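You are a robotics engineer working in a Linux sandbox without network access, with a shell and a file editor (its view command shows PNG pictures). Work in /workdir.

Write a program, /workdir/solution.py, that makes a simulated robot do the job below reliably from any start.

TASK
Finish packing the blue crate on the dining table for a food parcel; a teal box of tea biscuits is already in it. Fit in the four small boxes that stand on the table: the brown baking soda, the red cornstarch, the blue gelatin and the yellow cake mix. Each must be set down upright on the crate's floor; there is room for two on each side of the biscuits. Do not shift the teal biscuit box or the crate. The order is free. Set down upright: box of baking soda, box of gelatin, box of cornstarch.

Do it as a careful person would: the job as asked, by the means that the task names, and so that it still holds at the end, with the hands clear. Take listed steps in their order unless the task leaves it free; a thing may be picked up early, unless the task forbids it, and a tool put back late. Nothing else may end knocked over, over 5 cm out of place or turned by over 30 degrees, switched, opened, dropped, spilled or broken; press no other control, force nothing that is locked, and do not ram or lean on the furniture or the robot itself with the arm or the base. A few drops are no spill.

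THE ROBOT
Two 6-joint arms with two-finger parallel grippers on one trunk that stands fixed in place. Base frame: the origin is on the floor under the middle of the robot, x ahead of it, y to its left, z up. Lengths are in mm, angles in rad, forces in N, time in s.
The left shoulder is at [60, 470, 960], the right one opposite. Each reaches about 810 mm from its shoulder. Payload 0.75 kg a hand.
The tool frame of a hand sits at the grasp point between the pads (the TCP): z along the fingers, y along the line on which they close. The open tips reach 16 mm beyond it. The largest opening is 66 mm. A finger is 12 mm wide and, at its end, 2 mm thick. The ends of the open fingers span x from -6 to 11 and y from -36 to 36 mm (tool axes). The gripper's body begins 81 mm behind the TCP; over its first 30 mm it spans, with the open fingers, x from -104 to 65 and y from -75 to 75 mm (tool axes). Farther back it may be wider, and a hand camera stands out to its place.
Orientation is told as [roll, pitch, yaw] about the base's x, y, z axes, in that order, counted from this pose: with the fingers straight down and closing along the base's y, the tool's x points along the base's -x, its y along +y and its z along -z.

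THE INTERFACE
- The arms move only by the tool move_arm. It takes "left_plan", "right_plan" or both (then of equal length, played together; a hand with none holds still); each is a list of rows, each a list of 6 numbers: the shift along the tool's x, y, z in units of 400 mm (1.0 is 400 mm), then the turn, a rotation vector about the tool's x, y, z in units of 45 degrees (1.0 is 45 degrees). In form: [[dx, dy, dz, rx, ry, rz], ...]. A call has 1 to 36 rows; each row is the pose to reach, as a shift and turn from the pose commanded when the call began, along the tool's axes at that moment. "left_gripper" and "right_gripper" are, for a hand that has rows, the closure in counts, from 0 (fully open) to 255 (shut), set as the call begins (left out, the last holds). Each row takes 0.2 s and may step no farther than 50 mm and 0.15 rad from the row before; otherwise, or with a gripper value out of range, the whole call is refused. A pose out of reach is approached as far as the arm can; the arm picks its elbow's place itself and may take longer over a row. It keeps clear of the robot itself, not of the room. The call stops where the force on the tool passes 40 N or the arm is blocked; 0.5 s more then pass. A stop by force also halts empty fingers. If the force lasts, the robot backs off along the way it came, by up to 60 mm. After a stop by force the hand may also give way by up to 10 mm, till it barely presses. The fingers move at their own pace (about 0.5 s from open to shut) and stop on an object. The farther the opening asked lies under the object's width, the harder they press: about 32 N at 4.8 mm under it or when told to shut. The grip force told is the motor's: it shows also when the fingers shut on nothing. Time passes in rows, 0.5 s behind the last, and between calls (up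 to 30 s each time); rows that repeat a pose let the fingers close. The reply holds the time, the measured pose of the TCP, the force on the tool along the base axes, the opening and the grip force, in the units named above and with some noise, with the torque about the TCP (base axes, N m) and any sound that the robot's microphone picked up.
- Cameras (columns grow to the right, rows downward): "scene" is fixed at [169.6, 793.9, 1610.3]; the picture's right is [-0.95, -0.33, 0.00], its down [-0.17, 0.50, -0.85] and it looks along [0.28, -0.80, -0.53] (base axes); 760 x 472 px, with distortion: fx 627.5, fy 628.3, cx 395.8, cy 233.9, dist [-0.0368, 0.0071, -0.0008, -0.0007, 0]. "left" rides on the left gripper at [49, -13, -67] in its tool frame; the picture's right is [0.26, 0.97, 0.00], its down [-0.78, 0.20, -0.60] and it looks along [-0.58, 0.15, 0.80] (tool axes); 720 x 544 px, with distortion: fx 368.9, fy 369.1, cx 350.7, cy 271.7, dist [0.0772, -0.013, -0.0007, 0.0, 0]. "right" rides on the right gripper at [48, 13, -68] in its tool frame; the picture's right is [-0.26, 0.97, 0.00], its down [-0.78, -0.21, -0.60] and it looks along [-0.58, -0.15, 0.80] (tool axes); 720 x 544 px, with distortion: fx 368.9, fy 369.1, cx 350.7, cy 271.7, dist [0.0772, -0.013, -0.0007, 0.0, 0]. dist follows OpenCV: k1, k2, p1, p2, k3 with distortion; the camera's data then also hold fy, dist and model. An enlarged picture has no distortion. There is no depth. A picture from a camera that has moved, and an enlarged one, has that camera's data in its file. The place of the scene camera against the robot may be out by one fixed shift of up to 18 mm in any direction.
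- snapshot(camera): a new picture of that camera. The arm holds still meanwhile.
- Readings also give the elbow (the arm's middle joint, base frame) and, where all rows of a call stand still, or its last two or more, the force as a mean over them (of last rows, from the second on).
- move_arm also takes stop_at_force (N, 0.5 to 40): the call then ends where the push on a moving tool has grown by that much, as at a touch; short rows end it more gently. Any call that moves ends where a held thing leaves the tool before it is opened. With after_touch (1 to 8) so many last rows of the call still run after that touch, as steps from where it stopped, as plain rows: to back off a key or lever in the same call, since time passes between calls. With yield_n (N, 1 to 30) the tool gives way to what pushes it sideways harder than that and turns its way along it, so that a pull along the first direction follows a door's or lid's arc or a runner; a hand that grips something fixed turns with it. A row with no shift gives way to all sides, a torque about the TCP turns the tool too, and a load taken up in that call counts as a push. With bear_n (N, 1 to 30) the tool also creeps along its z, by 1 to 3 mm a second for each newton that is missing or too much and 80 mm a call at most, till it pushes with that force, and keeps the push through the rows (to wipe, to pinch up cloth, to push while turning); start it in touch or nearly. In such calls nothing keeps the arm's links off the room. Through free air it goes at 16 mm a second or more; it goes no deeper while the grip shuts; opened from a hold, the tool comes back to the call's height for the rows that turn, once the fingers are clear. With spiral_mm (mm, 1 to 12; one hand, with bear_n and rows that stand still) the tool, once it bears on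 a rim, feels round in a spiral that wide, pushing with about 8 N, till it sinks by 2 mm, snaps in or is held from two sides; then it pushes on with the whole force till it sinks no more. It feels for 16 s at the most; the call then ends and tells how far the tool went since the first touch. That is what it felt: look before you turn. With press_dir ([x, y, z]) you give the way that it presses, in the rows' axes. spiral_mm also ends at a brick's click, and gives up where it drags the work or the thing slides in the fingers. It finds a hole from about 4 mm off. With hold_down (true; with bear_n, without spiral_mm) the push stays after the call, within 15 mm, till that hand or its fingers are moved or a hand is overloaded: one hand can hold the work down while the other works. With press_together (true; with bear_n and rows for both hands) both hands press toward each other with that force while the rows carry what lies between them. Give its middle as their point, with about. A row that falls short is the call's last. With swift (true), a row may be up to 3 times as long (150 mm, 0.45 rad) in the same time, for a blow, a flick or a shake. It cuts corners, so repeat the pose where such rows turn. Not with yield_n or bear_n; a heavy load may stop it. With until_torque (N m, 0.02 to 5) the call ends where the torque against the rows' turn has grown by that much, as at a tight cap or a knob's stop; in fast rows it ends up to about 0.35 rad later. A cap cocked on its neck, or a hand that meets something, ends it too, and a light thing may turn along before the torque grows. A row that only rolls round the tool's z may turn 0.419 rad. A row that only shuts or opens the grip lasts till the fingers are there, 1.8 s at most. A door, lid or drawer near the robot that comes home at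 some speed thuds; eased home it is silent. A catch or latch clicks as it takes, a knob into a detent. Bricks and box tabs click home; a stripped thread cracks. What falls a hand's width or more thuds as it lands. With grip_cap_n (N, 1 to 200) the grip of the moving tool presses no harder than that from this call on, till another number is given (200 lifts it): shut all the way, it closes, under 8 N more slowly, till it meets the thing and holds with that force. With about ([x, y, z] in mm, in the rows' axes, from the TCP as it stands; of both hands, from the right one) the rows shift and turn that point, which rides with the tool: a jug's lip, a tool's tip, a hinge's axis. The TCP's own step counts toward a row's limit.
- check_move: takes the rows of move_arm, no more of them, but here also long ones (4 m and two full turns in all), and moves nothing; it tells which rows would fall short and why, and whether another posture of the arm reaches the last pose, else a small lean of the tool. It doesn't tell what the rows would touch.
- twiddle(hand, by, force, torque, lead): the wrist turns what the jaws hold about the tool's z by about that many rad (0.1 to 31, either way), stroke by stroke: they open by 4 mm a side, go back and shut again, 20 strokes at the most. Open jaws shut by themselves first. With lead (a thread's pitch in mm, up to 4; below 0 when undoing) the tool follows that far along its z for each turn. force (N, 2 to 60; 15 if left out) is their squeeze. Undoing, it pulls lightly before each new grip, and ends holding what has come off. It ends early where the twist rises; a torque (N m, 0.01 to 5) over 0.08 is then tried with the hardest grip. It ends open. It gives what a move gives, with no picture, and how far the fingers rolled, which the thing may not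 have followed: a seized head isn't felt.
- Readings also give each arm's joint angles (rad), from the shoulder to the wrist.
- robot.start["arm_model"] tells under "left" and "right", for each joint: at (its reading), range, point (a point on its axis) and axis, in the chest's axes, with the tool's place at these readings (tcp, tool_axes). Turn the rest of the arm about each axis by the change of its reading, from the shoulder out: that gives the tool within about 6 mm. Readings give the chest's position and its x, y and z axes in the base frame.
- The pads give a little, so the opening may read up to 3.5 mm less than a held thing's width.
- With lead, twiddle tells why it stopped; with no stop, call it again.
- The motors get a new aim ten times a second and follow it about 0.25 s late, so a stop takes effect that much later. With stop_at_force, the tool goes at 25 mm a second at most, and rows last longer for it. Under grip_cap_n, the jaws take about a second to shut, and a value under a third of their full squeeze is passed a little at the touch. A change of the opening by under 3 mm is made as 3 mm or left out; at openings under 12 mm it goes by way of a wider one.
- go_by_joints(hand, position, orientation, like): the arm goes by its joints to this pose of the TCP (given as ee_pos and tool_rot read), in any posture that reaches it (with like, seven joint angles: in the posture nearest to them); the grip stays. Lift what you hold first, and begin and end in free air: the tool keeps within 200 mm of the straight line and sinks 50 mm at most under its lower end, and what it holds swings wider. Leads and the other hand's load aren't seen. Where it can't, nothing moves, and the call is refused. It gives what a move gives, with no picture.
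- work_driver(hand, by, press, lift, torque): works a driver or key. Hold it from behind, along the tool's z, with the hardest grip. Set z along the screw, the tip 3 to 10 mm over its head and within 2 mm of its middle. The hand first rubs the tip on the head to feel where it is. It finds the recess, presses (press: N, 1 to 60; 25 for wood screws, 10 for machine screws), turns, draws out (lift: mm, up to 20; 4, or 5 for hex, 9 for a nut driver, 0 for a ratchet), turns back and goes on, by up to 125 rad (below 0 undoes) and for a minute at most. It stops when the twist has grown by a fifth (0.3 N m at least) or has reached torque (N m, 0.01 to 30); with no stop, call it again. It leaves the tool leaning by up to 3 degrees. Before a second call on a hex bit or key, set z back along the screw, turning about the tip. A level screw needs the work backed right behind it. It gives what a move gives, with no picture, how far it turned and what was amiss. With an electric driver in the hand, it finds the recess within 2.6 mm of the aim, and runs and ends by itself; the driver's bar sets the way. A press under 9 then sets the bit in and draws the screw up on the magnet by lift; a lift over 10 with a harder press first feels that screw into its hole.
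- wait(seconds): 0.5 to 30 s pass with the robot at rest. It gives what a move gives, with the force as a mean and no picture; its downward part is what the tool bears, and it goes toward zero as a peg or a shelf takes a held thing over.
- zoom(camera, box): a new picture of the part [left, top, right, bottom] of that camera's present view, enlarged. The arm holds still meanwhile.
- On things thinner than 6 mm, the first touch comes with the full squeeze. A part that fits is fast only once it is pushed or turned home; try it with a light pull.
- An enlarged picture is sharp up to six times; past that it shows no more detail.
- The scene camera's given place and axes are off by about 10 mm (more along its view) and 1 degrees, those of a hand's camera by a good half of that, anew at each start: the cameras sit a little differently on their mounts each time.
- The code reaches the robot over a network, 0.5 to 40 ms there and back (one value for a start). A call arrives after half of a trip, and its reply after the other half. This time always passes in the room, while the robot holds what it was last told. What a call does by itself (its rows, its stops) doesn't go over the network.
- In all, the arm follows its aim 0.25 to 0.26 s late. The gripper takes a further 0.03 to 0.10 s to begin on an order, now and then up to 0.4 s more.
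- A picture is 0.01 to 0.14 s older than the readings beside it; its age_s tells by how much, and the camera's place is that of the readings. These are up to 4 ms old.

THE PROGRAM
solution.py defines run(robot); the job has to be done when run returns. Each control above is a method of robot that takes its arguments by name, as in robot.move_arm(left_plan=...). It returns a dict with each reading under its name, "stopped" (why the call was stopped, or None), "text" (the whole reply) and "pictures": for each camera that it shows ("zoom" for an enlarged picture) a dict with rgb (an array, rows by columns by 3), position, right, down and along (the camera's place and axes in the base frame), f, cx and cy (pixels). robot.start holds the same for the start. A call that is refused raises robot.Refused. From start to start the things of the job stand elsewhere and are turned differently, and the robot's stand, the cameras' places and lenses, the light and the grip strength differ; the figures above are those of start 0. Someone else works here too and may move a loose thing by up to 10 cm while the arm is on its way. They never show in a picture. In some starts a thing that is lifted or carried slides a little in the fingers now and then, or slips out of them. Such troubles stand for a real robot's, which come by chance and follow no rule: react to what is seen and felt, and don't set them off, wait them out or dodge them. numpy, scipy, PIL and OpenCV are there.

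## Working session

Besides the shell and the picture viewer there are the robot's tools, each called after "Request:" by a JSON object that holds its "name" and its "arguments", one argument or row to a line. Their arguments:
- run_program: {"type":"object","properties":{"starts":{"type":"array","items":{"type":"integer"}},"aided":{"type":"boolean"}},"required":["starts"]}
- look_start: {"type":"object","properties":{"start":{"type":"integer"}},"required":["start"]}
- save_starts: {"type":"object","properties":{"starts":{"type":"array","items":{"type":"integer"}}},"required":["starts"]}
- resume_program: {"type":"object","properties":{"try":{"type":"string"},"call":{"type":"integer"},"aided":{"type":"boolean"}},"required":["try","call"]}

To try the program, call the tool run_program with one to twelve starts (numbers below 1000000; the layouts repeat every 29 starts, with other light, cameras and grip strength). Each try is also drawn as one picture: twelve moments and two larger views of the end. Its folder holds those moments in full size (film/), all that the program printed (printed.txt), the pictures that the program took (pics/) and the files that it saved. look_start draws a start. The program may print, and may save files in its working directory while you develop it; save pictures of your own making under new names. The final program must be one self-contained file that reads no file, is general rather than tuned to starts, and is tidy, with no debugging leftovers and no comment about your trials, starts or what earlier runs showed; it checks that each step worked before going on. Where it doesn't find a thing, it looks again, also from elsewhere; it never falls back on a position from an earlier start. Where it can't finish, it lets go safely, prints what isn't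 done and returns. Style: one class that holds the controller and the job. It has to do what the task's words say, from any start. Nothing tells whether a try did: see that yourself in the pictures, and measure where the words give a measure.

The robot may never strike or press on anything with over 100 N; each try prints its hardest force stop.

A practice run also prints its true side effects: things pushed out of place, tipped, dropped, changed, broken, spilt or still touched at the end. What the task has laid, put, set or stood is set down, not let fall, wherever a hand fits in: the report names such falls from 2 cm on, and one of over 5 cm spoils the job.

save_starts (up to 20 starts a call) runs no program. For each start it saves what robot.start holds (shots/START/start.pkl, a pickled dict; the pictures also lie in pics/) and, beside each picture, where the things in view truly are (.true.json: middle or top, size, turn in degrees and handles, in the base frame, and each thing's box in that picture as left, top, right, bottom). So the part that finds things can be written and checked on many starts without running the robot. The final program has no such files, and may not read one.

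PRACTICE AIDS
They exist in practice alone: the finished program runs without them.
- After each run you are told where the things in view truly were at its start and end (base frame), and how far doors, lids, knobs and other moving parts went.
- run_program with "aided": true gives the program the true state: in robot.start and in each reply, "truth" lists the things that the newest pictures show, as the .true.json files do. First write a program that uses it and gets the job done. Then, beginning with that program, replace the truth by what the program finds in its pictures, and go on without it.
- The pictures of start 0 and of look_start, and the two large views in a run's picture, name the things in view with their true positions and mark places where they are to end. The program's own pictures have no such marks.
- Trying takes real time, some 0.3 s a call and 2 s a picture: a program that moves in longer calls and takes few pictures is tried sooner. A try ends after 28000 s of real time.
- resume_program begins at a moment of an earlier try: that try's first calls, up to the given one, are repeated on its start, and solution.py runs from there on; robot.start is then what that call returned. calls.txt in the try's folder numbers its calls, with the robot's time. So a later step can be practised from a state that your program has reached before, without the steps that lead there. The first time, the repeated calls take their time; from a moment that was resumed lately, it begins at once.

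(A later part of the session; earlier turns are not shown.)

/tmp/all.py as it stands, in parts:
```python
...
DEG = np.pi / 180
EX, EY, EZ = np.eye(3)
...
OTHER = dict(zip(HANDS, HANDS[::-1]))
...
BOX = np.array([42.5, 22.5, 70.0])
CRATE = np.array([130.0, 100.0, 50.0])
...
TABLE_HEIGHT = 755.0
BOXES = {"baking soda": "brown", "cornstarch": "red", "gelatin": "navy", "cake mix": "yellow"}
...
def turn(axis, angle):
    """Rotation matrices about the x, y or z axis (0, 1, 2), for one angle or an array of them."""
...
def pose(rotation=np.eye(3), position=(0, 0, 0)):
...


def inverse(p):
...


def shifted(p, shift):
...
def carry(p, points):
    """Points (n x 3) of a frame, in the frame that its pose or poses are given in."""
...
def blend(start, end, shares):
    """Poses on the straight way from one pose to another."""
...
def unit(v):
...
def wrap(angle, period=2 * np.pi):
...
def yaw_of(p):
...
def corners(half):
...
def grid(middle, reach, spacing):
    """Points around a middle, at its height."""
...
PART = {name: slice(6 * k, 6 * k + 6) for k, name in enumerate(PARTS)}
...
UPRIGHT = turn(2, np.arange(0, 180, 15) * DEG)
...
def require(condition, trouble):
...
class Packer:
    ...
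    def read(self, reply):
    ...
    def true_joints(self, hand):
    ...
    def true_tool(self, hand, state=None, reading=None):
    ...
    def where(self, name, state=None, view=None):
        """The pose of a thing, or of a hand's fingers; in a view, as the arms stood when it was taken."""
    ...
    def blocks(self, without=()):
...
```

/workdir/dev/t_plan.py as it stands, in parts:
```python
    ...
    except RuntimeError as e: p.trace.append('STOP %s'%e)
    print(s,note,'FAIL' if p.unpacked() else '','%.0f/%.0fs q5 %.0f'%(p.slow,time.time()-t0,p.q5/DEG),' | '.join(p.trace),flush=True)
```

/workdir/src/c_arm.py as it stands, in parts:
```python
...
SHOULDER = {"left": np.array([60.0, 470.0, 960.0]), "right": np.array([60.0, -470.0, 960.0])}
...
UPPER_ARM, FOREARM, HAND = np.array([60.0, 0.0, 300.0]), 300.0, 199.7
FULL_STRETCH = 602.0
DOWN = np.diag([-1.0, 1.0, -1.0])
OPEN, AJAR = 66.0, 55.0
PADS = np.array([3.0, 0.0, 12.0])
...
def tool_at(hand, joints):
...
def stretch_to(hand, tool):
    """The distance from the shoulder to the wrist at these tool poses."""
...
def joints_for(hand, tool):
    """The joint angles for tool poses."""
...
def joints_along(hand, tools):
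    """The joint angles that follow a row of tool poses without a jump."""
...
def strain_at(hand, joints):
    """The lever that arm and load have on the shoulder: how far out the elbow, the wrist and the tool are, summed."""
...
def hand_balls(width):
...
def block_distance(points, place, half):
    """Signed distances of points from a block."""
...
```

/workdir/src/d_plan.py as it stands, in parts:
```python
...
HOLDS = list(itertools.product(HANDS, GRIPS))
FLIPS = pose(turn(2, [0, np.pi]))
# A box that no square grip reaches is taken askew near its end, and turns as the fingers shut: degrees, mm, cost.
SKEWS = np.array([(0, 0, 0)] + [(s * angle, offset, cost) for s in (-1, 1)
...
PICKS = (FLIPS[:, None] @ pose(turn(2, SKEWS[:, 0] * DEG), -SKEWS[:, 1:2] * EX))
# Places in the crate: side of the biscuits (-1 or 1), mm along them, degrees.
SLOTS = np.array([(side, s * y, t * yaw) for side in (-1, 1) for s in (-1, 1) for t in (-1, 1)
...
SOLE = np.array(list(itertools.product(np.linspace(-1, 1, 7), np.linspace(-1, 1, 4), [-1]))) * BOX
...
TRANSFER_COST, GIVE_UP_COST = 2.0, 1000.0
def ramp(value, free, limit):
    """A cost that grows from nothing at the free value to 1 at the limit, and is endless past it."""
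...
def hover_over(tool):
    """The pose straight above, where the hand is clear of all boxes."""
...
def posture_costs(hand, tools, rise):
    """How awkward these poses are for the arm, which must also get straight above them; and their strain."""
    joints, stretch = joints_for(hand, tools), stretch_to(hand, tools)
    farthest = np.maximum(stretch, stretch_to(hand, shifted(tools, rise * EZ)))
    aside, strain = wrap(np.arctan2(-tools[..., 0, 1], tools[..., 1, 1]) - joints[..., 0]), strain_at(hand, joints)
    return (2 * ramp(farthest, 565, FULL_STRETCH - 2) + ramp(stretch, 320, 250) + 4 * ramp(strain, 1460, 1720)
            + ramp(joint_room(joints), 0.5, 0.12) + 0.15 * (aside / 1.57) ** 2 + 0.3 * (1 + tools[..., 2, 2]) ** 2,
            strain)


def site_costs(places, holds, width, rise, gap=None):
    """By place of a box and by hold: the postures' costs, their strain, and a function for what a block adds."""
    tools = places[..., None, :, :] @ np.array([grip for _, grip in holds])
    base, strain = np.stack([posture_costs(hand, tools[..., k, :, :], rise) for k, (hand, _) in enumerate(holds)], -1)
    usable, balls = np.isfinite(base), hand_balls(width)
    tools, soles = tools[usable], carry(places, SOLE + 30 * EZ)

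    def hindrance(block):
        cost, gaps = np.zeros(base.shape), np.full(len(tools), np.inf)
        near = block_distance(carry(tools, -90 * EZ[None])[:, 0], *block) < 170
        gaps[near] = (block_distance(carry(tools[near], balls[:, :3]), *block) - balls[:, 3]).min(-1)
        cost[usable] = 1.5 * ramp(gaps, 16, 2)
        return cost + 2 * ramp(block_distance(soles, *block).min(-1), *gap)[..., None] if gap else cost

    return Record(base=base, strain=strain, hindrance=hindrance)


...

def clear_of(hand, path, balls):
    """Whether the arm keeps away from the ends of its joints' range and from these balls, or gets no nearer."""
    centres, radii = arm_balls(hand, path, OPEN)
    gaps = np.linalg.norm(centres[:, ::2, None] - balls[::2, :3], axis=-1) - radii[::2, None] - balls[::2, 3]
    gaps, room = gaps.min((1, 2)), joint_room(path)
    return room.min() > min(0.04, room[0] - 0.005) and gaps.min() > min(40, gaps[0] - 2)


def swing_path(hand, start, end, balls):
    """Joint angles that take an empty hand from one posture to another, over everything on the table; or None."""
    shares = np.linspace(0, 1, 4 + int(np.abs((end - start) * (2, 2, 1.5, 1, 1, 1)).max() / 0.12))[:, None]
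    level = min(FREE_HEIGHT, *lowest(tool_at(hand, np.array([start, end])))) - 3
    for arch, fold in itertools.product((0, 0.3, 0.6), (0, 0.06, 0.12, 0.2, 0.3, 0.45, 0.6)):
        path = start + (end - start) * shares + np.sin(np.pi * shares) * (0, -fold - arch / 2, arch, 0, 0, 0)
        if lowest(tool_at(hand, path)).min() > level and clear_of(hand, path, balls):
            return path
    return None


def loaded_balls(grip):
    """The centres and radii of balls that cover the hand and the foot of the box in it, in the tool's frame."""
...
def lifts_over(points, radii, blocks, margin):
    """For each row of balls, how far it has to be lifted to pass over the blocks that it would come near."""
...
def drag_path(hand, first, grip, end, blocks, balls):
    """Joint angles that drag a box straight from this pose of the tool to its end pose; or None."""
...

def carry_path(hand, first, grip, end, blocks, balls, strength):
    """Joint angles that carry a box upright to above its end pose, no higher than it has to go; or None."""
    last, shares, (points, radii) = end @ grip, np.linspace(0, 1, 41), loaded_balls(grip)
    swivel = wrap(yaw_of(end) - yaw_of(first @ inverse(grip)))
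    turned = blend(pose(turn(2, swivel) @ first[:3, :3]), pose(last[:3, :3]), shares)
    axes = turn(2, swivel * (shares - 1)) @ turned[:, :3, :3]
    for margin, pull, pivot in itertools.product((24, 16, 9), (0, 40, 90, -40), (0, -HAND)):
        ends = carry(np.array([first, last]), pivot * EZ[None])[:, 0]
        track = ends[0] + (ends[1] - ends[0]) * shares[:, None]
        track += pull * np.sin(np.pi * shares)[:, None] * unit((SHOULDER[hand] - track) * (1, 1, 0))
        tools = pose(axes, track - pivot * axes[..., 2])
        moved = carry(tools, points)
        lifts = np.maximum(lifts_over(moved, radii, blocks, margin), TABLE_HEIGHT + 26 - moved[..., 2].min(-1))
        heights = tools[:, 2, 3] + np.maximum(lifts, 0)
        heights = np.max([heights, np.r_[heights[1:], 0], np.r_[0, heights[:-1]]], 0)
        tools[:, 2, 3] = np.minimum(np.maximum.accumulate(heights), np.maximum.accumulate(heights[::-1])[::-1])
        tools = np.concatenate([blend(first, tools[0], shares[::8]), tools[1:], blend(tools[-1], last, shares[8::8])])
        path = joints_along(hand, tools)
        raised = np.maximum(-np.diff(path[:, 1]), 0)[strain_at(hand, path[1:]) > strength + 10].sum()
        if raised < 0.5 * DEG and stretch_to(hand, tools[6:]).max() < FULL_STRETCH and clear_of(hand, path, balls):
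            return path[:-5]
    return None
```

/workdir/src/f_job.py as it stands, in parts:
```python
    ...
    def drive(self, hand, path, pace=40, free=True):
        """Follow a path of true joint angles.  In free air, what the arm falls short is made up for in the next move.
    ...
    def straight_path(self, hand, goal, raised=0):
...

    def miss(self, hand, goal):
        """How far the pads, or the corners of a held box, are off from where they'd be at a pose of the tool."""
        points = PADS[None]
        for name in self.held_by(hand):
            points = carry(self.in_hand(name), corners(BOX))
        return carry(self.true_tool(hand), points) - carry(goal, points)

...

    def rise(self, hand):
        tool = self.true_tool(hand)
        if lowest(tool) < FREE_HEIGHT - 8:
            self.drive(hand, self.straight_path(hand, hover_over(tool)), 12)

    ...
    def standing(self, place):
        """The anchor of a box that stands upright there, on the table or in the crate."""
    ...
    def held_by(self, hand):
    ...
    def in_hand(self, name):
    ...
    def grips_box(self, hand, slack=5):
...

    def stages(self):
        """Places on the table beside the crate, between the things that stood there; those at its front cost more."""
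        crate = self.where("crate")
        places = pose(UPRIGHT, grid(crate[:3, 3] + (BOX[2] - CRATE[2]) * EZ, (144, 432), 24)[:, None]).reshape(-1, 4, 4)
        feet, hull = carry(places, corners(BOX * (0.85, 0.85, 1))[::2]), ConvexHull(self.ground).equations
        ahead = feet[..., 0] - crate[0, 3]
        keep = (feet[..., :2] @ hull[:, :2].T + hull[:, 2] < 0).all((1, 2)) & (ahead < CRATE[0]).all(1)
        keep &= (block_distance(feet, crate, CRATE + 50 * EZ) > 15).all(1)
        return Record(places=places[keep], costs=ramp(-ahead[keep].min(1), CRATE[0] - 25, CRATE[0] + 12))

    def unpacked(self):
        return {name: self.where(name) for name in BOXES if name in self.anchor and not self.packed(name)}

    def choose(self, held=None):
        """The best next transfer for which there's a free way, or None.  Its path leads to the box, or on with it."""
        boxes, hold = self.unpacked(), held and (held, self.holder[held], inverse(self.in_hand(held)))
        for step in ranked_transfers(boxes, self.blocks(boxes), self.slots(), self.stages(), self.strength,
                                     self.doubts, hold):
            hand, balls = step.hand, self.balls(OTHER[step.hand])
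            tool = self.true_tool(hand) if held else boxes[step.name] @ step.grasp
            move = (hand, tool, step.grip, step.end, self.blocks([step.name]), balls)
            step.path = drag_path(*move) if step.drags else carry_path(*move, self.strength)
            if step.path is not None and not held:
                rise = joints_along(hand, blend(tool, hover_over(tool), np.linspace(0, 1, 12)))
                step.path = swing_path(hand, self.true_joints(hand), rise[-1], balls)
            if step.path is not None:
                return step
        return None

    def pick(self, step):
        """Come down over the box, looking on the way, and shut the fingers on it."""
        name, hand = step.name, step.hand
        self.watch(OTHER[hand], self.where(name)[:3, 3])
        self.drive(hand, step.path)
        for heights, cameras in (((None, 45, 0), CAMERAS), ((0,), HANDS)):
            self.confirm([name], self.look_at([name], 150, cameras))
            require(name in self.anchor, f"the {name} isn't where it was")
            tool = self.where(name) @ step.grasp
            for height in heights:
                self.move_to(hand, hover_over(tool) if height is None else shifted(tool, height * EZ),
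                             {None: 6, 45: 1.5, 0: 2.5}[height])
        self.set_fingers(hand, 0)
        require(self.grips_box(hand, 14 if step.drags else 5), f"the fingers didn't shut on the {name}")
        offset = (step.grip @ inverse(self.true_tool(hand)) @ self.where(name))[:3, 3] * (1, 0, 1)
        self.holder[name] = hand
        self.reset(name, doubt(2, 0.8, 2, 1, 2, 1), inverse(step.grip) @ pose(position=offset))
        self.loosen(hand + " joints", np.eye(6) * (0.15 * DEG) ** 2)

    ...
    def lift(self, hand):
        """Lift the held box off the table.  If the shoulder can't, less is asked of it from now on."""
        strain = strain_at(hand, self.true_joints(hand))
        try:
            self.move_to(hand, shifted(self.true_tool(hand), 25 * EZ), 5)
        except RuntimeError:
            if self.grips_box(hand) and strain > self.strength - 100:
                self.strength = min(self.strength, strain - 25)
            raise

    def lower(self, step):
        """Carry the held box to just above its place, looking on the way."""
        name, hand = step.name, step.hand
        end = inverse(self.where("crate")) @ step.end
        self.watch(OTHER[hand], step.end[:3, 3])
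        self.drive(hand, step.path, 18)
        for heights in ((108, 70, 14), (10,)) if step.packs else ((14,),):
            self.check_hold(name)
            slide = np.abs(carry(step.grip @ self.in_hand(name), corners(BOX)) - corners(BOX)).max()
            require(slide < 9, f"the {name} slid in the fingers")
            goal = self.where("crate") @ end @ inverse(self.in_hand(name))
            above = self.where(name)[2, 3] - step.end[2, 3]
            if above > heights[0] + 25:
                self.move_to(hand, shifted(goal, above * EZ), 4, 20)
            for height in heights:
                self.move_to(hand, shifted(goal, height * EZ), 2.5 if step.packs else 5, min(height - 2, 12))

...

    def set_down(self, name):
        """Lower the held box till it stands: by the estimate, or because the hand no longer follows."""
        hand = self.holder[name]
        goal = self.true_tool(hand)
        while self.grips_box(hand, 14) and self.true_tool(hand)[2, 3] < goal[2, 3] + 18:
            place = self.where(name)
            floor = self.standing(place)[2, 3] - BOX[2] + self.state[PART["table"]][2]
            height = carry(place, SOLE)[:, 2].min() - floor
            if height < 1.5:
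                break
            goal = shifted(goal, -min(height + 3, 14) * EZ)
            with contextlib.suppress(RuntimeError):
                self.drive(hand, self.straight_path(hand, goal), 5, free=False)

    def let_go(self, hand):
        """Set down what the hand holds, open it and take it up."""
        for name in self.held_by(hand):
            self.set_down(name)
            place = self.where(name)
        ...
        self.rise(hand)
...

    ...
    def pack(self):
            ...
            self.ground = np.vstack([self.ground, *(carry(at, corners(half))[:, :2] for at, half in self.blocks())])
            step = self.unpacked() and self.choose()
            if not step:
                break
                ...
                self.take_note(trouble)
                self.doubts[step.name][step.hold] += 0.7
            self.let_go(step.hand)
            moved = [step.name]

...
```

```bash
cd /workdir && grep -c . /tmp/shake.txt; grep -l "isn't where" runs/*/log.txt; python - <<'E'
p='src/d_plan.py'; s=open(p).read()
def swap(a,b,new):
    global s
    i=s.index(a); j=s.index(b,i); s=s[:i]+new+s[j:]
swap('# A box that no square','# Places in the crate','''# A box that no square grip reaches is taken askew, by its near end, and turns as the fingers shut.  Each row: the
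# degrees, the pads' place ahead and aside, how far from the box's middle they end up, and the cost.
SKEWS = np.array([(0, 0, 0, 0, 0)] + [(s * angle, ahead, s * aside, offset, cost) for s in (-1, 1)
                                      for angle, ahead, aside, offset, cost in (
    (8, 0, 2, 0, 1), (15, -15, 6, 22, 2), (23, -20, 10, 32, 4), (29, -21, 12, 37, 6), (35, -19, 13, 39, 9))])
PICKS = FLIPS[:, None] @ pose(turn(2, SKEWS[:, 0] * DEG)) @ pose(position=SKEWS[:, 1:4] * (1, 1, 0))
''')
s=s.replace('''    farthest = np.maximum(stretch, stretch_to(hand, shifted(tools, rise * EZ)))''','''    farthest = np.maximum(stretch, stretch_to(hand, shifted(tools, rise[..., None] * EZ)))''')
s=s.replace('''    return (2 * ramp(farthest, 565, FULL_STRETCH - 2) + ramp(stretch, 320, 250) + 4 * ramp(strain, 1460, 1720)''','''    return (5 * ramp(farthest, 565, FULL_STRETCH - 2) + ramp(stretch, 320, 250) + 4 * ramp(strain, 1460, 1720)''')
swap('def site_costs','def clear_of','''def site_costs(places, holds, width, inside):
    """By place of a box and by hold: the postures' costs, their strain, and functions for what a block adds.

    Inside tells which places are in the crate: the box must rise farther from them, and has less room.
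    """
    tools, rise = places[..., None, :, :] @ np.array([grip for _, grip in holds]), np.where(inside, 120, 85)
    base, strain = np.stack([posture_costs(hand, tools[..., k, :, :], rise) for k, (hand, _) in enumerate(holds)], -1)
    usable, balls = np.isfinite(base), hand_balls(width)
    tools, soles = tools[usable], carry(places, SOLE + 30 * EZ)

    def near_hand(block):
        cost, gaps = np.zeros(base.shape), np.full(len(tools), np.inf)
        near = block_distance(carry(tools, -90 * EZ[None])[:, 0], *block) < 170
        gaps[near] = (block_distance(carry(tools[near], balls[:, :3]), *block) - balls[:, 3]).min(-1)
        cost[usable] = 1.5 * ramp(gaps, 16, 2)
        return cost

    def near_box(block):
        gaps = block_distance(soles, *block).min(-1)
        return 2 * np.where(inside, ramp(gaps, 12, 5), ramp(gaps, 45, 18))[..., None]

    return Record(base=base, strain=strain, near_hand=near_hand, near_box=near_box)


def ranked_transfers(scene, strength, doubts, held=None):
    """The transfers that may come next, best first, by the cost of packing all boxes that way.

    Strength is the strain at which a box can still be raised.  Doubts are added costs by box and hold.  Held is the
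    name, hand and grip of a box in the air.
    """
    names, slots = list(scene.boxes), len(scene.slots)
    holds, plain = HOLDS + ([held[1:]] if held else []), len(HOLDS)
    starts, ends = np.array(list(scene.boxes.values())), np.concatenate([scene.slots, scene.stages])[:, None] @ FLIPS
    inside, packed = np.arange(len(ends)) < slots, np.array([name in scene.packed for name in names])
    pick = site_costs(starts[:, None, None] @ PICKS, holds, OPEN, packed[:, None, None])
    put, ends = site_costs(ends, holds, AJAR, inside[:, None]), ends.reshape(-1, 4, 4)
    for table in (pick, put):
        table.lift = TRANSFER_COST + 8 * ramp(table.strain, strength - 70, strength + 50) ** 2
    pick.base += SKEWS[:, 4:] + sum(pick.near_hand(block) for block in scene.blocks)
    pick.base[..., :plain] += np.array([doubts[name] for name in names])[:, None, None]
    pick.base[..., plain:] = pick.lift[:, :, SKEWS[:, 3] > 0] = put.lift[..., plain:] = np.inf
    put.base += sum(put.near_hand(block) + put.near_box(block) for block in scene.blocks)
    put.base[slots:] += scene.stage_costs[:, None, None]
    put.lift[:slots] += TRANSFER_COST
    pick.lift[packed] += TRANSFER_COST

    @functools.cache
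    def hindrance(other):
        """What a box, by name or by its slot, adds to the costs of picking and of putting."""
        block = (scene.boxes[other] if other in names else scene.slots[other], BOX)
        return pick.near_hand(block), put.near_hand(block) + put.near_box(block)

    @functools.cache
    def drags(name, flip):
        """The ends to which a box may be dragged, as indices, and the costs of that."""
        step = inverse(scene.boxes[name] @ FLIPS[flip]) @ ends
        costs = (ramp(np.linalg.norm(step[:, :3, 3], axis=-1), 0, 140) + ramp(np.abs(yaw_of(step)), 0, 1.2)) / 2
        near = np.flatnonzero(np.isfinite(costs) & ~inside.repeat(2) & (name not in scene.packed))
        return near, TRANSFER_COST + costs[near, None]

    def options(name, waiting, filled):
        """The ways to move a box, each with the costs by skew and hold of the grip, and by end and hold of the rest."""
        k, rest = names.index(name), waiting - {name}
        taking = pick.base[k] + sum(hindrance(other)[0][k] for other in rest | filled)
        putting = put.base + sum(hindrance(other)[1] for other in rest | filled)
        arrive, leave, onward = putting.min(1), (putting + put.lift).min(1), np.full(len(inside), np.inf)
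        for n in np.flatnonzero(inside & np.isfinite(arrive).any(1)):
            onward[n] = cheapest(rest, filled | {int(n)})
        for _ in range(2):
            onward = np.minimum(onward, (leave + (arrive + onward[:, None]).min(0)).min(1))
        total = (putting + np.minimum(onward, 5 * GIVE_UP_COST)[:, None, None]).reshape(len(ends), -1)
        for flip in (0, 1):
            near, costs = drags(name, flip)
            yield Record(drags=False, flip=flip, first=taking[flip] + pick.lift[k, flip], ends=range(len(ends)),
                         rest=total)
            yield Record(drags=True, flip=flip, first=taking[flip], ends=near, rest=total[near] + costs)

    @functools.cache
    def cheapest(waiting, filled):
        costs = [GIVE_UP_COST * len(waiting - scene.packed)]
        for name in waiting if costs[0] else ():
            costs += [(way.first.min(0) + way.rest.min(0, initial=np.inf)).min()
                      for way in options(name, waiting, filled)]
        return min(costs)

    def transfers(name, way, hold, count):
        (hand, grip), skew = holds[hold], way.first[:, hold].argmin()
        for n in np.argsort(way.rest[:, hold])[:count]:
            yield Record(name=name, hold=hold, hand=hand, drags=way.drags, end=ends[way.ends[n]],
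                         grasp=PICKS[way.flip, skew] @ grip, grip=shifted(grip, -SKEWS[skew, 3] * EX),
                         packs=way.ends[n] < 2 * slots, cost=way.rest[n, hold] + (0 if held else way.first[skew, hold]))

    if held:
        found = transfers(held[0], next(options(held[0], frozenset(names), frozenset())), plain, 60)
        return [each for each in found if np.isfinite(each.cost)]
    found = [each for name in names for way in options(name, frozenset(names), frozenset())
             for hold in range(plain) for each in transfers(name, way, hold, 12)]
    useful = GIVE_UP_COST * (len(names) - len(scene.packed))
    return sorted((each for each in found if each.cost < useful), key=lambda each: each.cost)


''')
swap('def carry_path','\0' if 0 else '    return None\n' ,'@@@') if 0 else None
i=s.index('def carry_path')
s=s[:i]+'''def overtaxed(hand, joints, strength):
    """Whether a loaded shoulder can't rise here: by the weight, or as the joints' friction would read as a blow."""
    return (strain_at(hand, joints) > strength) | (joints[..., 2] < STRAIGHT_ELBOW)


def carry_path(hand, first, grip, end, blocks, balls, strength):
    """Joint angles that carry a box upright to above its end pose, no higher than it has to go; or None.

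    The path ends a little short, as a strained arm can correct itself outward but not inward.
    """
    last, shares, (points, radii) = end @ grip, np.linspace(0, 1, 41), loaded_balls(grip)
    outward = turn(2, joints_for(hand, last)[0])[:, 0]
    swivel = wrap(yaw_of(end) - yaw_of(first @ inverse(grip)))
    turned = blend(pose(turn(2, swivel) @ first[:3, :3]), pose(last[:3, :3]), shares)
    axes = turn(2, swivel * (shares - 1)) @ turned[:, :3, :3]
    strength = max(strength, strain_at(hand, joints_for(hand, first))) + 10
    for stretch, margin, pull, pivot in itertools.product((585, 599), (20, 14, 8), (0, 40, 90, -40), (0, -HAND)):
        ends = carry(np.array([first, shifted(last, -6 * outward)]), pivot * EZ[None])[:, 0]
        track = ends[0] + (ends[1] - ends[0]) * shares[:, None]
        track += pull * np.sin(np.pi * shares)[:, None] * unit((SHOULDER[hand] - track) * (1, 1, 0))
        tools = pose(axes, track - pivot * axes[..., 2])
        moved = carry(tools, points)
        lifts = np.maximum(lifts_over(moved, radii, blocks, margin), TABLE_HEIGHT + 26 - moved[..., 2].min(-1))
        heights = tools[:, 2, 3] + np.maximum(lifts, 0)
        heights = np.max([heights, np.r_[heights[1:], 0], np.r_[0, heights[:-1]]], 0)
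        tools[:, 2, 3] = np.minimum(np.maximum.accumulate(heights), np.maximum.accumulate(heights[::-1])[::-1])
        down = blend(shifted(tools[-1], 6 * outward), last, shares[::4])
        tools = np.concatenate([blend(first, tools[0], shares[::8]), tools[1:], down])
        path = joints_along(hand, tools)
        steps = np.diff(path, axis=0)
        hard = (strain_at(hand, path[1:]) > strength) | overtaxed(hand, path[1:], strength) & (steps[:, 2] > 0)
        if (np.minimum(steps[hard, 1], 0).sum() > -0.5 * DEG and stretch_to(hand, tools[6:]).max() < stretch
                and clear_of(hand, path, balls)):
            return path[:-len(down)]
    return None
'''
open(p,'w').write(s)

p='src/c_arm.py'; s=open(p).read()
s=s.replace("FULL_STRETCH = 602.0\n","FULL_STRETCH, STRAIGHT_ELBOW = 602.0, 0.76\n")
open(p,'w').write(s)

p='src/f_job.py'; s=open(p).read()
swap('    def miss(self','    def rise','''    def sparing_path(self, hand, goal, leeway):
        """The straight path; but it bows outward, by the leeway at most, where an overtaxed shoulder would rise."""
        path, joints = self.straight_path(hand, goal), self.true_joints(hand)
        if not leeway or not overtaxed(hand, joints, self.strength - 20):
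            return path
        shifts = np.linspace(0, leeway, 20)[:, None] * turn(2, joints[0])[:, 0]
        ways = joints_for(hand, shifted(tool_at(hand, path)[:, None], shifts))
        return ways[np.arange(len(path)), (ways[:, :-1, 1] < joints[1]).sum(1)]

    def miss(self, hand, goal):
        """How far the pads, or the corners of a held box, are off from where they'd be at a pose of the tool."""
        points = PADS[None]
        for name in self.held_by(hand):
            points = carry(self.in_hand(name), corners(BOX))
        return carry(self.true_tool(hand), points) - carry(goal, points)

    def move_to(self, hand, goal, within, leeway=0):
        """Go straight to a pose and correct till the miss is within so many mm; in height it may be twice that."""
        for _ in range(5):
            path = self.sparing_path(hand, goal, leeway)
            if np.linalg.norm(self.miss(hand, tool_at(hand, path[-1])) * (1, 1, 0.5), axis=-1).max() < within:
                return
            self.drive(hand, path, 12)
        miss = self.miss(hand, tool_at(hand, path[-1])) * (1, 1, 0.7)
        require(np.abs(miss).max() < within + 4, f"the {hand} hand doesn't get to its place")

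''')
swap('    def stages(self)','    def pick(self','''    def stages(self):
        """Places on the table beside the crate, between the things that stood there; those at its front cost more."""
        crate = self.where("crate")
        places = pose(UPRIGHT, grid(crate[:3, 3] + (BOX[2] - CRATE[2]) * EZ, (144, 432), 24)[:, None]).reshape(-1, 4, 4)
        feet, hull = carry(places, corners(BOX * (0.85, 0.85, 1))[::2]), ConvexHull(self.ground).equations
        ahead = feet[..., 0] - crate[0, 3]
        keep = (feet[..., :2] @ hull[:, :2].T + hull[:, 2] < 0).all((1, 2)) & (ahead < CRATE[0]).all(1)
        keep &= (block_distance(feet, crate, CRATE + 50 * EZ) > 15).all(1)
        return places[keep], ramp(-ahead[keep].min(1), CRATE[0] - 25, CRATE[0] + 12)

    def choose(self, held=None):
        """The best next transfer for which there's a free way, or None.  Its path leads to the box, or on with it."""
        boxes, (stages, costs) = {name: self.where(name) for name in BOXES if name in self.anchor}, self.stages()
        scene = Record(boxes=boxes, packed=set(filter(self.packed, boxes)), blocks=self.blocks(boxes),
                       slots=self.slots(), stages=stages, stage_costs=costs)
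        hold = held and (held, self.holder[held], inverse(self.in_hand(held)))
        for step in ranked_transfers(scene, self.strength, self.doubts, hold):
            hand, balls = step.hand, self.balls(OTHER[step.hand])
            tool = self.true_tool(hand) if held else boxes[step.name] @ step.grasp
            if not held and np.abs(carry(tool, hand_balls(0)[:, :3]) - carry(step.end @ step.grip, hand_balls(0)[:, :3])).max() < 15:
                continue
            move = (hand, tool, step.grip, step.end, self.blocks([step.name]), balls)
            step.path = drag_path(*move) if step.drags else carry_path(*move, self.strength)
            if step.path is not None and not held:
                rise = joints_along(hand, blend(tool, hover_over(tool), np.linspace(0, 1, 12)))
                step.path = swing_path(hand, self.true_joints(hand), rise[-1], balls)
            if step.path is not None:
                return step
        return None

''')
s=s.replace("self.strength = min(self.strength, strain - 25)","self.strength = min(self.strength, strain - 60)")
s=s.replace("""                self.move_to(hand, shifted(goal, above * EZ), 4, 20)""","""                self.move_to(hand, shifted(goal, (above - 8) * EZ), 4, 7)""")
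s=s.replace("2.5 if step.packs else 5, min(height - 2, 12))","2.5 if step.packs else 5, 7)")
swap('    def set_down','    def let_go','''    def height_of(self, name):
        """How far a box is above the table, or above the crate's floor."""
        place = self.where(name)
        return carry(place, SOLE)[:, 2].min() - (self.standing(place)[2, 3] - BOX[2] + self.state[PART["table"]][2])

    def set_down(self, name):
        """Lower the held box till it stands: by the estimate, or because the hand no longer follows."""
        hand, stalls = self.holder[name], 0
        goal = self.true_tool(hand)
        while stalls < 3 and self.grips_box(hand, 14) and (height := self.height_of(name)) > 1.5:
            before = self.true_tool(hand)[2, 3]
            goal[2, 3] = before - min(height + 3, 14) - 5 * stalls
            with contextlib.suppress(RuntimeError):
                self.drive(hand, self.sparing_path(hand, goal, 12), 5, free=False)
            stalls = stalls + 1 if self.true_tool(hand)[2, 3] > before - 1.5 else 0

''')
s=s.replace("""            step = self.unpacked() and self.choose()
""","""            step = not all(map(self.packed, set(BOXES) & set(self.anchor))) and self.choose()
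""")
s=s.replace("""                self.doubts[step.name][step.hold] += 0.7
""","""                self.doubts[step.name][step.hold] += 0.5
            self.doubts[step.name][step.hold] += 0.2
""")
open(p,'w').write(s)
E
sed -i "s/'FAIL' if p.unpacked() else ''/'FAIL' if not all(map(p.packed,BOXES)) else ''/" dev/t_plan.py
cd dev; (timeout 550 python t_plan.py 0 2 > /tmp/p0.txt 2>&1 & timeout 550 python t_plan.py 1 2 > /tmp/p1.txt 2>&1; wait); cat /tmp/p0.txt /tmp/p1.txt | sort -n | cut -c1-420
```

```text
174
0   1/8s q5 9 cost 19.7 | ca R72>IN(74,37,60) 542/547 150/154 | ba R72>drag(72,-216,45) 572/451 156/129 | ba R55>IN(74,-60,0) 475/525 129/144 | co R15>IN(-74,-50,0) 410/520 95/128 | ge L64>IN(-74,37,-60) 533/510 147/145
1   3/16s q5 12 cost 16.0 | ca L45>tab(-96,192,30) 446/543 114/137 | co R72>IN(74,37,60) 415/547 106/154 | ca R72>IN(74,-60,0) 525/501 148/142 | ba R30>IN(-74,-50,0) 511/478 131/122 | ge L55>IN(-74,37,-60) 458/528 125/147
2   2/10s q5 22 cost 10.4 | ca R64>IN(74,50,0) 562/480 147/133 | co R0>IN(-74,-50,0) 329/457 64/105 | ba R30>IN(74,-37,60) 409/492 93/126 | ge L45>IN(-74,37,-60) 478/534 128/145
3   2/9s q5 10 cost 12.2 | ca L55>IN(-74,-37,-60) 514/554 135/154 | co R45>IN(74,-37,60) 430/517 100/139 | ba R64>IN(74,60,0) 335/558 99/152 | ge L64>IN(-74,60,0) 535/550 142/147
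4   2/9s q5 17 cost 10.4 | ba R72>IN(74,-50,0) 497/543 143/150 | co R30>IN(-74,-50,0) 350/520 83/132 | ge L55>IN(74,37,-60) 545/541 141/149 | ca L30>IN(-74,37,-60) 461/495 113/128
5   2/11s q5 13 cost 13.6 | co R0>IN(-74,-50,0) 443/496 99/117 | ba R55>IN(74,50,0) 397/526 109/143 | ca L30>tab(-72,192,-90) 460/521 114/133 | ca R45>IN(74,-37,60) 546/499 144/133 | ge L64>tab(-72,192,-90) 533/464 146/128 | ge R45>IN(-74,50,0) 546/450 144/118
6   2/9s q5 28 cost 11.6 | ca R55>IN(74,50,0) 550/526 143/143 | co R0>IN(-74,-50,0) 461/496 104/117 | ba R30>IN(74,-37,60) 462/537 117/138 | ge L45>IN(-74,37,-60) 547/561 146/153
7  FAIL 1/33s q5 23 cost 23.5 | co R0>IN(-74,-60,0) 427/491 94/115 | ca L30>tab(-72,192,-90) 442/521 112/133 | ca R55>IN(74,50,0) 527/526 142/143 | ge L64>drag(-48,192,-105) 552/531 150/139 | ge R45>IN(74,-37,60) 539/499 144/133 | ge R30>IN(74,-37,60) 542/537 138/138 | ge R30>IN(74,-37,60) 542/537 138/138 | co R64>IN(-74,50,0) 334/424 94/117 | ge R55>IN(74,-37,60) 481/479 130/131 | ge R64>IN(74,-37,60) 467/465 129/13
8   3/12s q5 14 cost 12.2 | ba R64>IN(74,50,0) 468/550 122/151 | ca L55>IN(-74,-37,-60) 440/554 113/154 | co R45>IN(74,-37,60) 368/517 85/139 | ge L64>IN(-74,60,0) 497/550 137/147
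9   2/13s q5 13 cost 13.6 | co R0>IN(-74,-50,0) 403/496 87/117 | ca L30>tab(-72,192,-90) 424/521 107/133 | ca R55>IN(74,50,0) 527/526 142/143 | ba R30>IN(74,-37,60) 540/537 139/138 | ge L64>tab(-72,192,-90) 533/464 146/128 | ge R45>IN(-74,50,0) 546/450 144/118
10   1/8s q5 11 cost 16.0 | co R0>tab(-48,-192,60) 506/539 117/129 | co R72>IN(74,37,60) 376/570 108/160 | ba R64>IN(74,-60,0) 449/542 128/150 | ca L55>IN(-74,-37,-60) 383/545 107/152 | ge L64>IN(-74,60,0) 535/527 148/142
11  FAIL 1/58s q5 27 cost 24.1 | co R15>tab(0,-168,0) 456/543 108/135 | co R30>tab(0,-168,0) 500/495 127/128 | co R45>tab(0,-168,0) 457/453 122/123 | co R55>tab(0,-168,0) 434/431 119/120 | co R15>tab(0,-168,0) 548/543 135/135 | co R64>tab(0,-168,0) 417/416 118/119 | co R30>tab(0,-168,0) 500/495 127/128 | co R45>tab(0,-168,0) 457/453 122/123 | co R72>tab(0,-168,0) 407/407 118/119 | co R55>tab(0,-168,0) 433/431 119/120
12   2/8s q5 9 cost 12.1 | ca L55>IN(-74,-37,-60) 416/554 111/154 | ba R45>IN(74,-37,60) 508/517 137/139 | co R64>IN(74,60,0) 392/558 97/152 | ge L64>IN(-74,60,0) 497/550 137/147
13   2/8s q5 10 cost 18.9 | ca L72>IN(74,-37,-60) 449/570 117/160 | ge L72sk8>drag(24,168,-90) 566/547 153/142 | ge L64>IN(74,60,0) 548/542 141/150 | co R55>IN(-74,37,60) 387/545 104/152 | ba R64>IN(-74,-60,0) 386/527 111/142
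14   2/8s q5 9 cost 19.1 | co R55>IN(74,-60,0) 336/525 95/144 | ba R72>IN(74,28,0) 464/560 134/155 | ca L72>IN(-74,60,0) 527/566 138/153 | ca R64>IN(-74,-50,0) 502/410 136/116 | ge L64>IN(-74,37,-60) 534/510 147/145
15  FAIL 2/36s q5 20 cost 13.0 | ba R45>IN(74,-50,0) 529/513 143/137 | co R0>IN(-74,-50,0) 460/525 104/125 | ca L45>IN(-74,37,-60) 463/521 118/142 | ge L45>tab(72,216,-15) 532/512 141/139 | ge L55>tab(72,192,-15) 490/504 135/140 | ge L64>tab(72,216,-15) 488/472 138/135 | ge L45>tab(72,216,-15) 516/512 138/139 | ge L72>tab(72,216,-15) 461/462 133/134 | ge L55>tab(72,192,-15) 490/504 135/140 | ge L64>tab(72,216,-15) 48
16   2/7s q5 19 cost 12.0 | ca R64>IN(74,50,0) 538/513 146/142 | co R0>IN(-74,-50,0) 426/496 94/117 | ba R30>IN(74,-37,60) 462/537 117/138 | ge L45>IN(-74,37,-60) 490/561 132/153
17   1/5s q5 13 cost 13.3 | co R0>IN(-74,-60,0) 447/491 100/115 | ca L55>IN(-74,20,-60) 407/549 109/153 | ge R55>IN(74,60,0) 560/533 148/145 | ba R45>IN(74,-37,60) 510/499 137/133
18   3/16s q5 10 cost 29.4 | ca L64>tab(-72,168,30) 432/572 119/146 | co R64>IN(74,37,60) 377/556 103/155 | ca R64>IN(74,-60,0) 528/510 148/143 | ba R72sk-35>drag(72,-216,60) 568/476 154/130 | ba R45>IN(-74,-50,0) 525/442 136/118 | ge L55>IN(-74,37,-60) 438/528 119/147
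19   1/5s q5 15 cost 19.3 | ca L72>IN(74,-37,-60) 496/570 128/160 | ge L55sk-15>drag(72,168,0) 571/472 151/131 | ge L64>IN(74,60,0) 476/542 134/150 | co R55>IN(-74,37,60) 403/545 111/152 | ba R64>IN(-74,-60,0) 502/527 140/142
20   2/11s q5 20 cost 14.4 | ca L45>tab(-24,168,0) 516/545 136/143 | ca R64>IN(74,50,0) 552/513 148/142 | co R0>IN(-74,-50,0) 400/496 86/117 | ba R30>IN(74,-37,60) 462/537 117/138 | ge L45>IN(-74,37,-60) 478/561 128/153
21   2/8s q5 14 cost 12.0 | co R55>IN(74,37,60) 303/527 84/145 | ba R64>IN(74,-60,0) 397/472 114/133 | ge L55>IN(-74,-37,-60) 503/554 130/154 | ca L64>IN(-74,60,0) 411/550 113/147
22   2/10s q5 22 cost 10.0 | ba R45>IN(74,50,0) 538/511 134/136 | co R0>IN(-74,-50,0) 342/457 68/105 | ca R30>IN(74,-37,60) 526/492 135/126 | ge L45>IN(-74,37,-60) 533/534 140/145
23   2/7s q5 12 cost 15.3 | co R72>IN(74,37,60) 473/570 122/160 | ba R64>IN(74,-60,0) 449/542 128/150 | ca L55>IN(-74,-37,-60) 329/545 93/152 | ge L64>IN(-74,60,0) 548/527 149/142
24   3/19s q5 13 cost 13.6 | ba R55>IN(74,50,0) 460/526 121/143 | ca L30>tab(-72,192,-90) 430/521 107/133 | co R0>IN(-74,-50,0) 408/496 89/117 | ca R45>IN(74,-37,60) 546/499 144/133 | ge L64>tab(-72,192,-90) 533/464 146/128 | ge R45>IN(-74,50,0) 546/450 144/118
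25   4/23s q5 15 cost 23.4 | ca L45>tab(-96,192,30) 451/543 116/137 | ge L72>IN(-74,60,0) 448/566 130/153 | ba R72sk-23>drag(72,-336,60) 572/505 150/134 | ba R64>IN(74,37,60) 515/556 135/155 | ca R72>IN(74,-60,0) 525/501 148/142 | co R15>IN(-74,-37,60) 423/521 94/129
26   3/10s q5 9 cost 10.6 | ba R55>IN(74,-50,0) 546/526 141/143 | co R15>IN(-74,-50,0) 435/517 102/127 | ca L30>IN(-74,37,-60) 458/531 113/138 | ge L64>IN(74,37,-60) 463/552 129/155
27   2/15s q5 14 cost 22.0 | ca L45>tab(-96,192,30) 429/543 108/137 | ba R72sk-15>drag(72,-240,60) 579/485 150/132 | ba R64>IN(74,37,60) 499/556 134/155 | ca R72>IN(74,-60,0) 525/501 148/142 | co R15>IN(-74,-50,0) 458/520 109/128 | ge L55>IN(-74,37,-60) 536/528 134/147
28   2/12s q5 18 cost 15.5 | co R0>IN(-74,-50,0) 429/496 95/117 | ba R30>IN(74,-37,60) 414/537 104/138 | ge R55sk-15>drag(-48,192,90) 552/529 152/143 | ge R55>IN(74,60,0) 545/533 146/145 | ca L45>IN(-74,37,-60) 434/561 110/153
```

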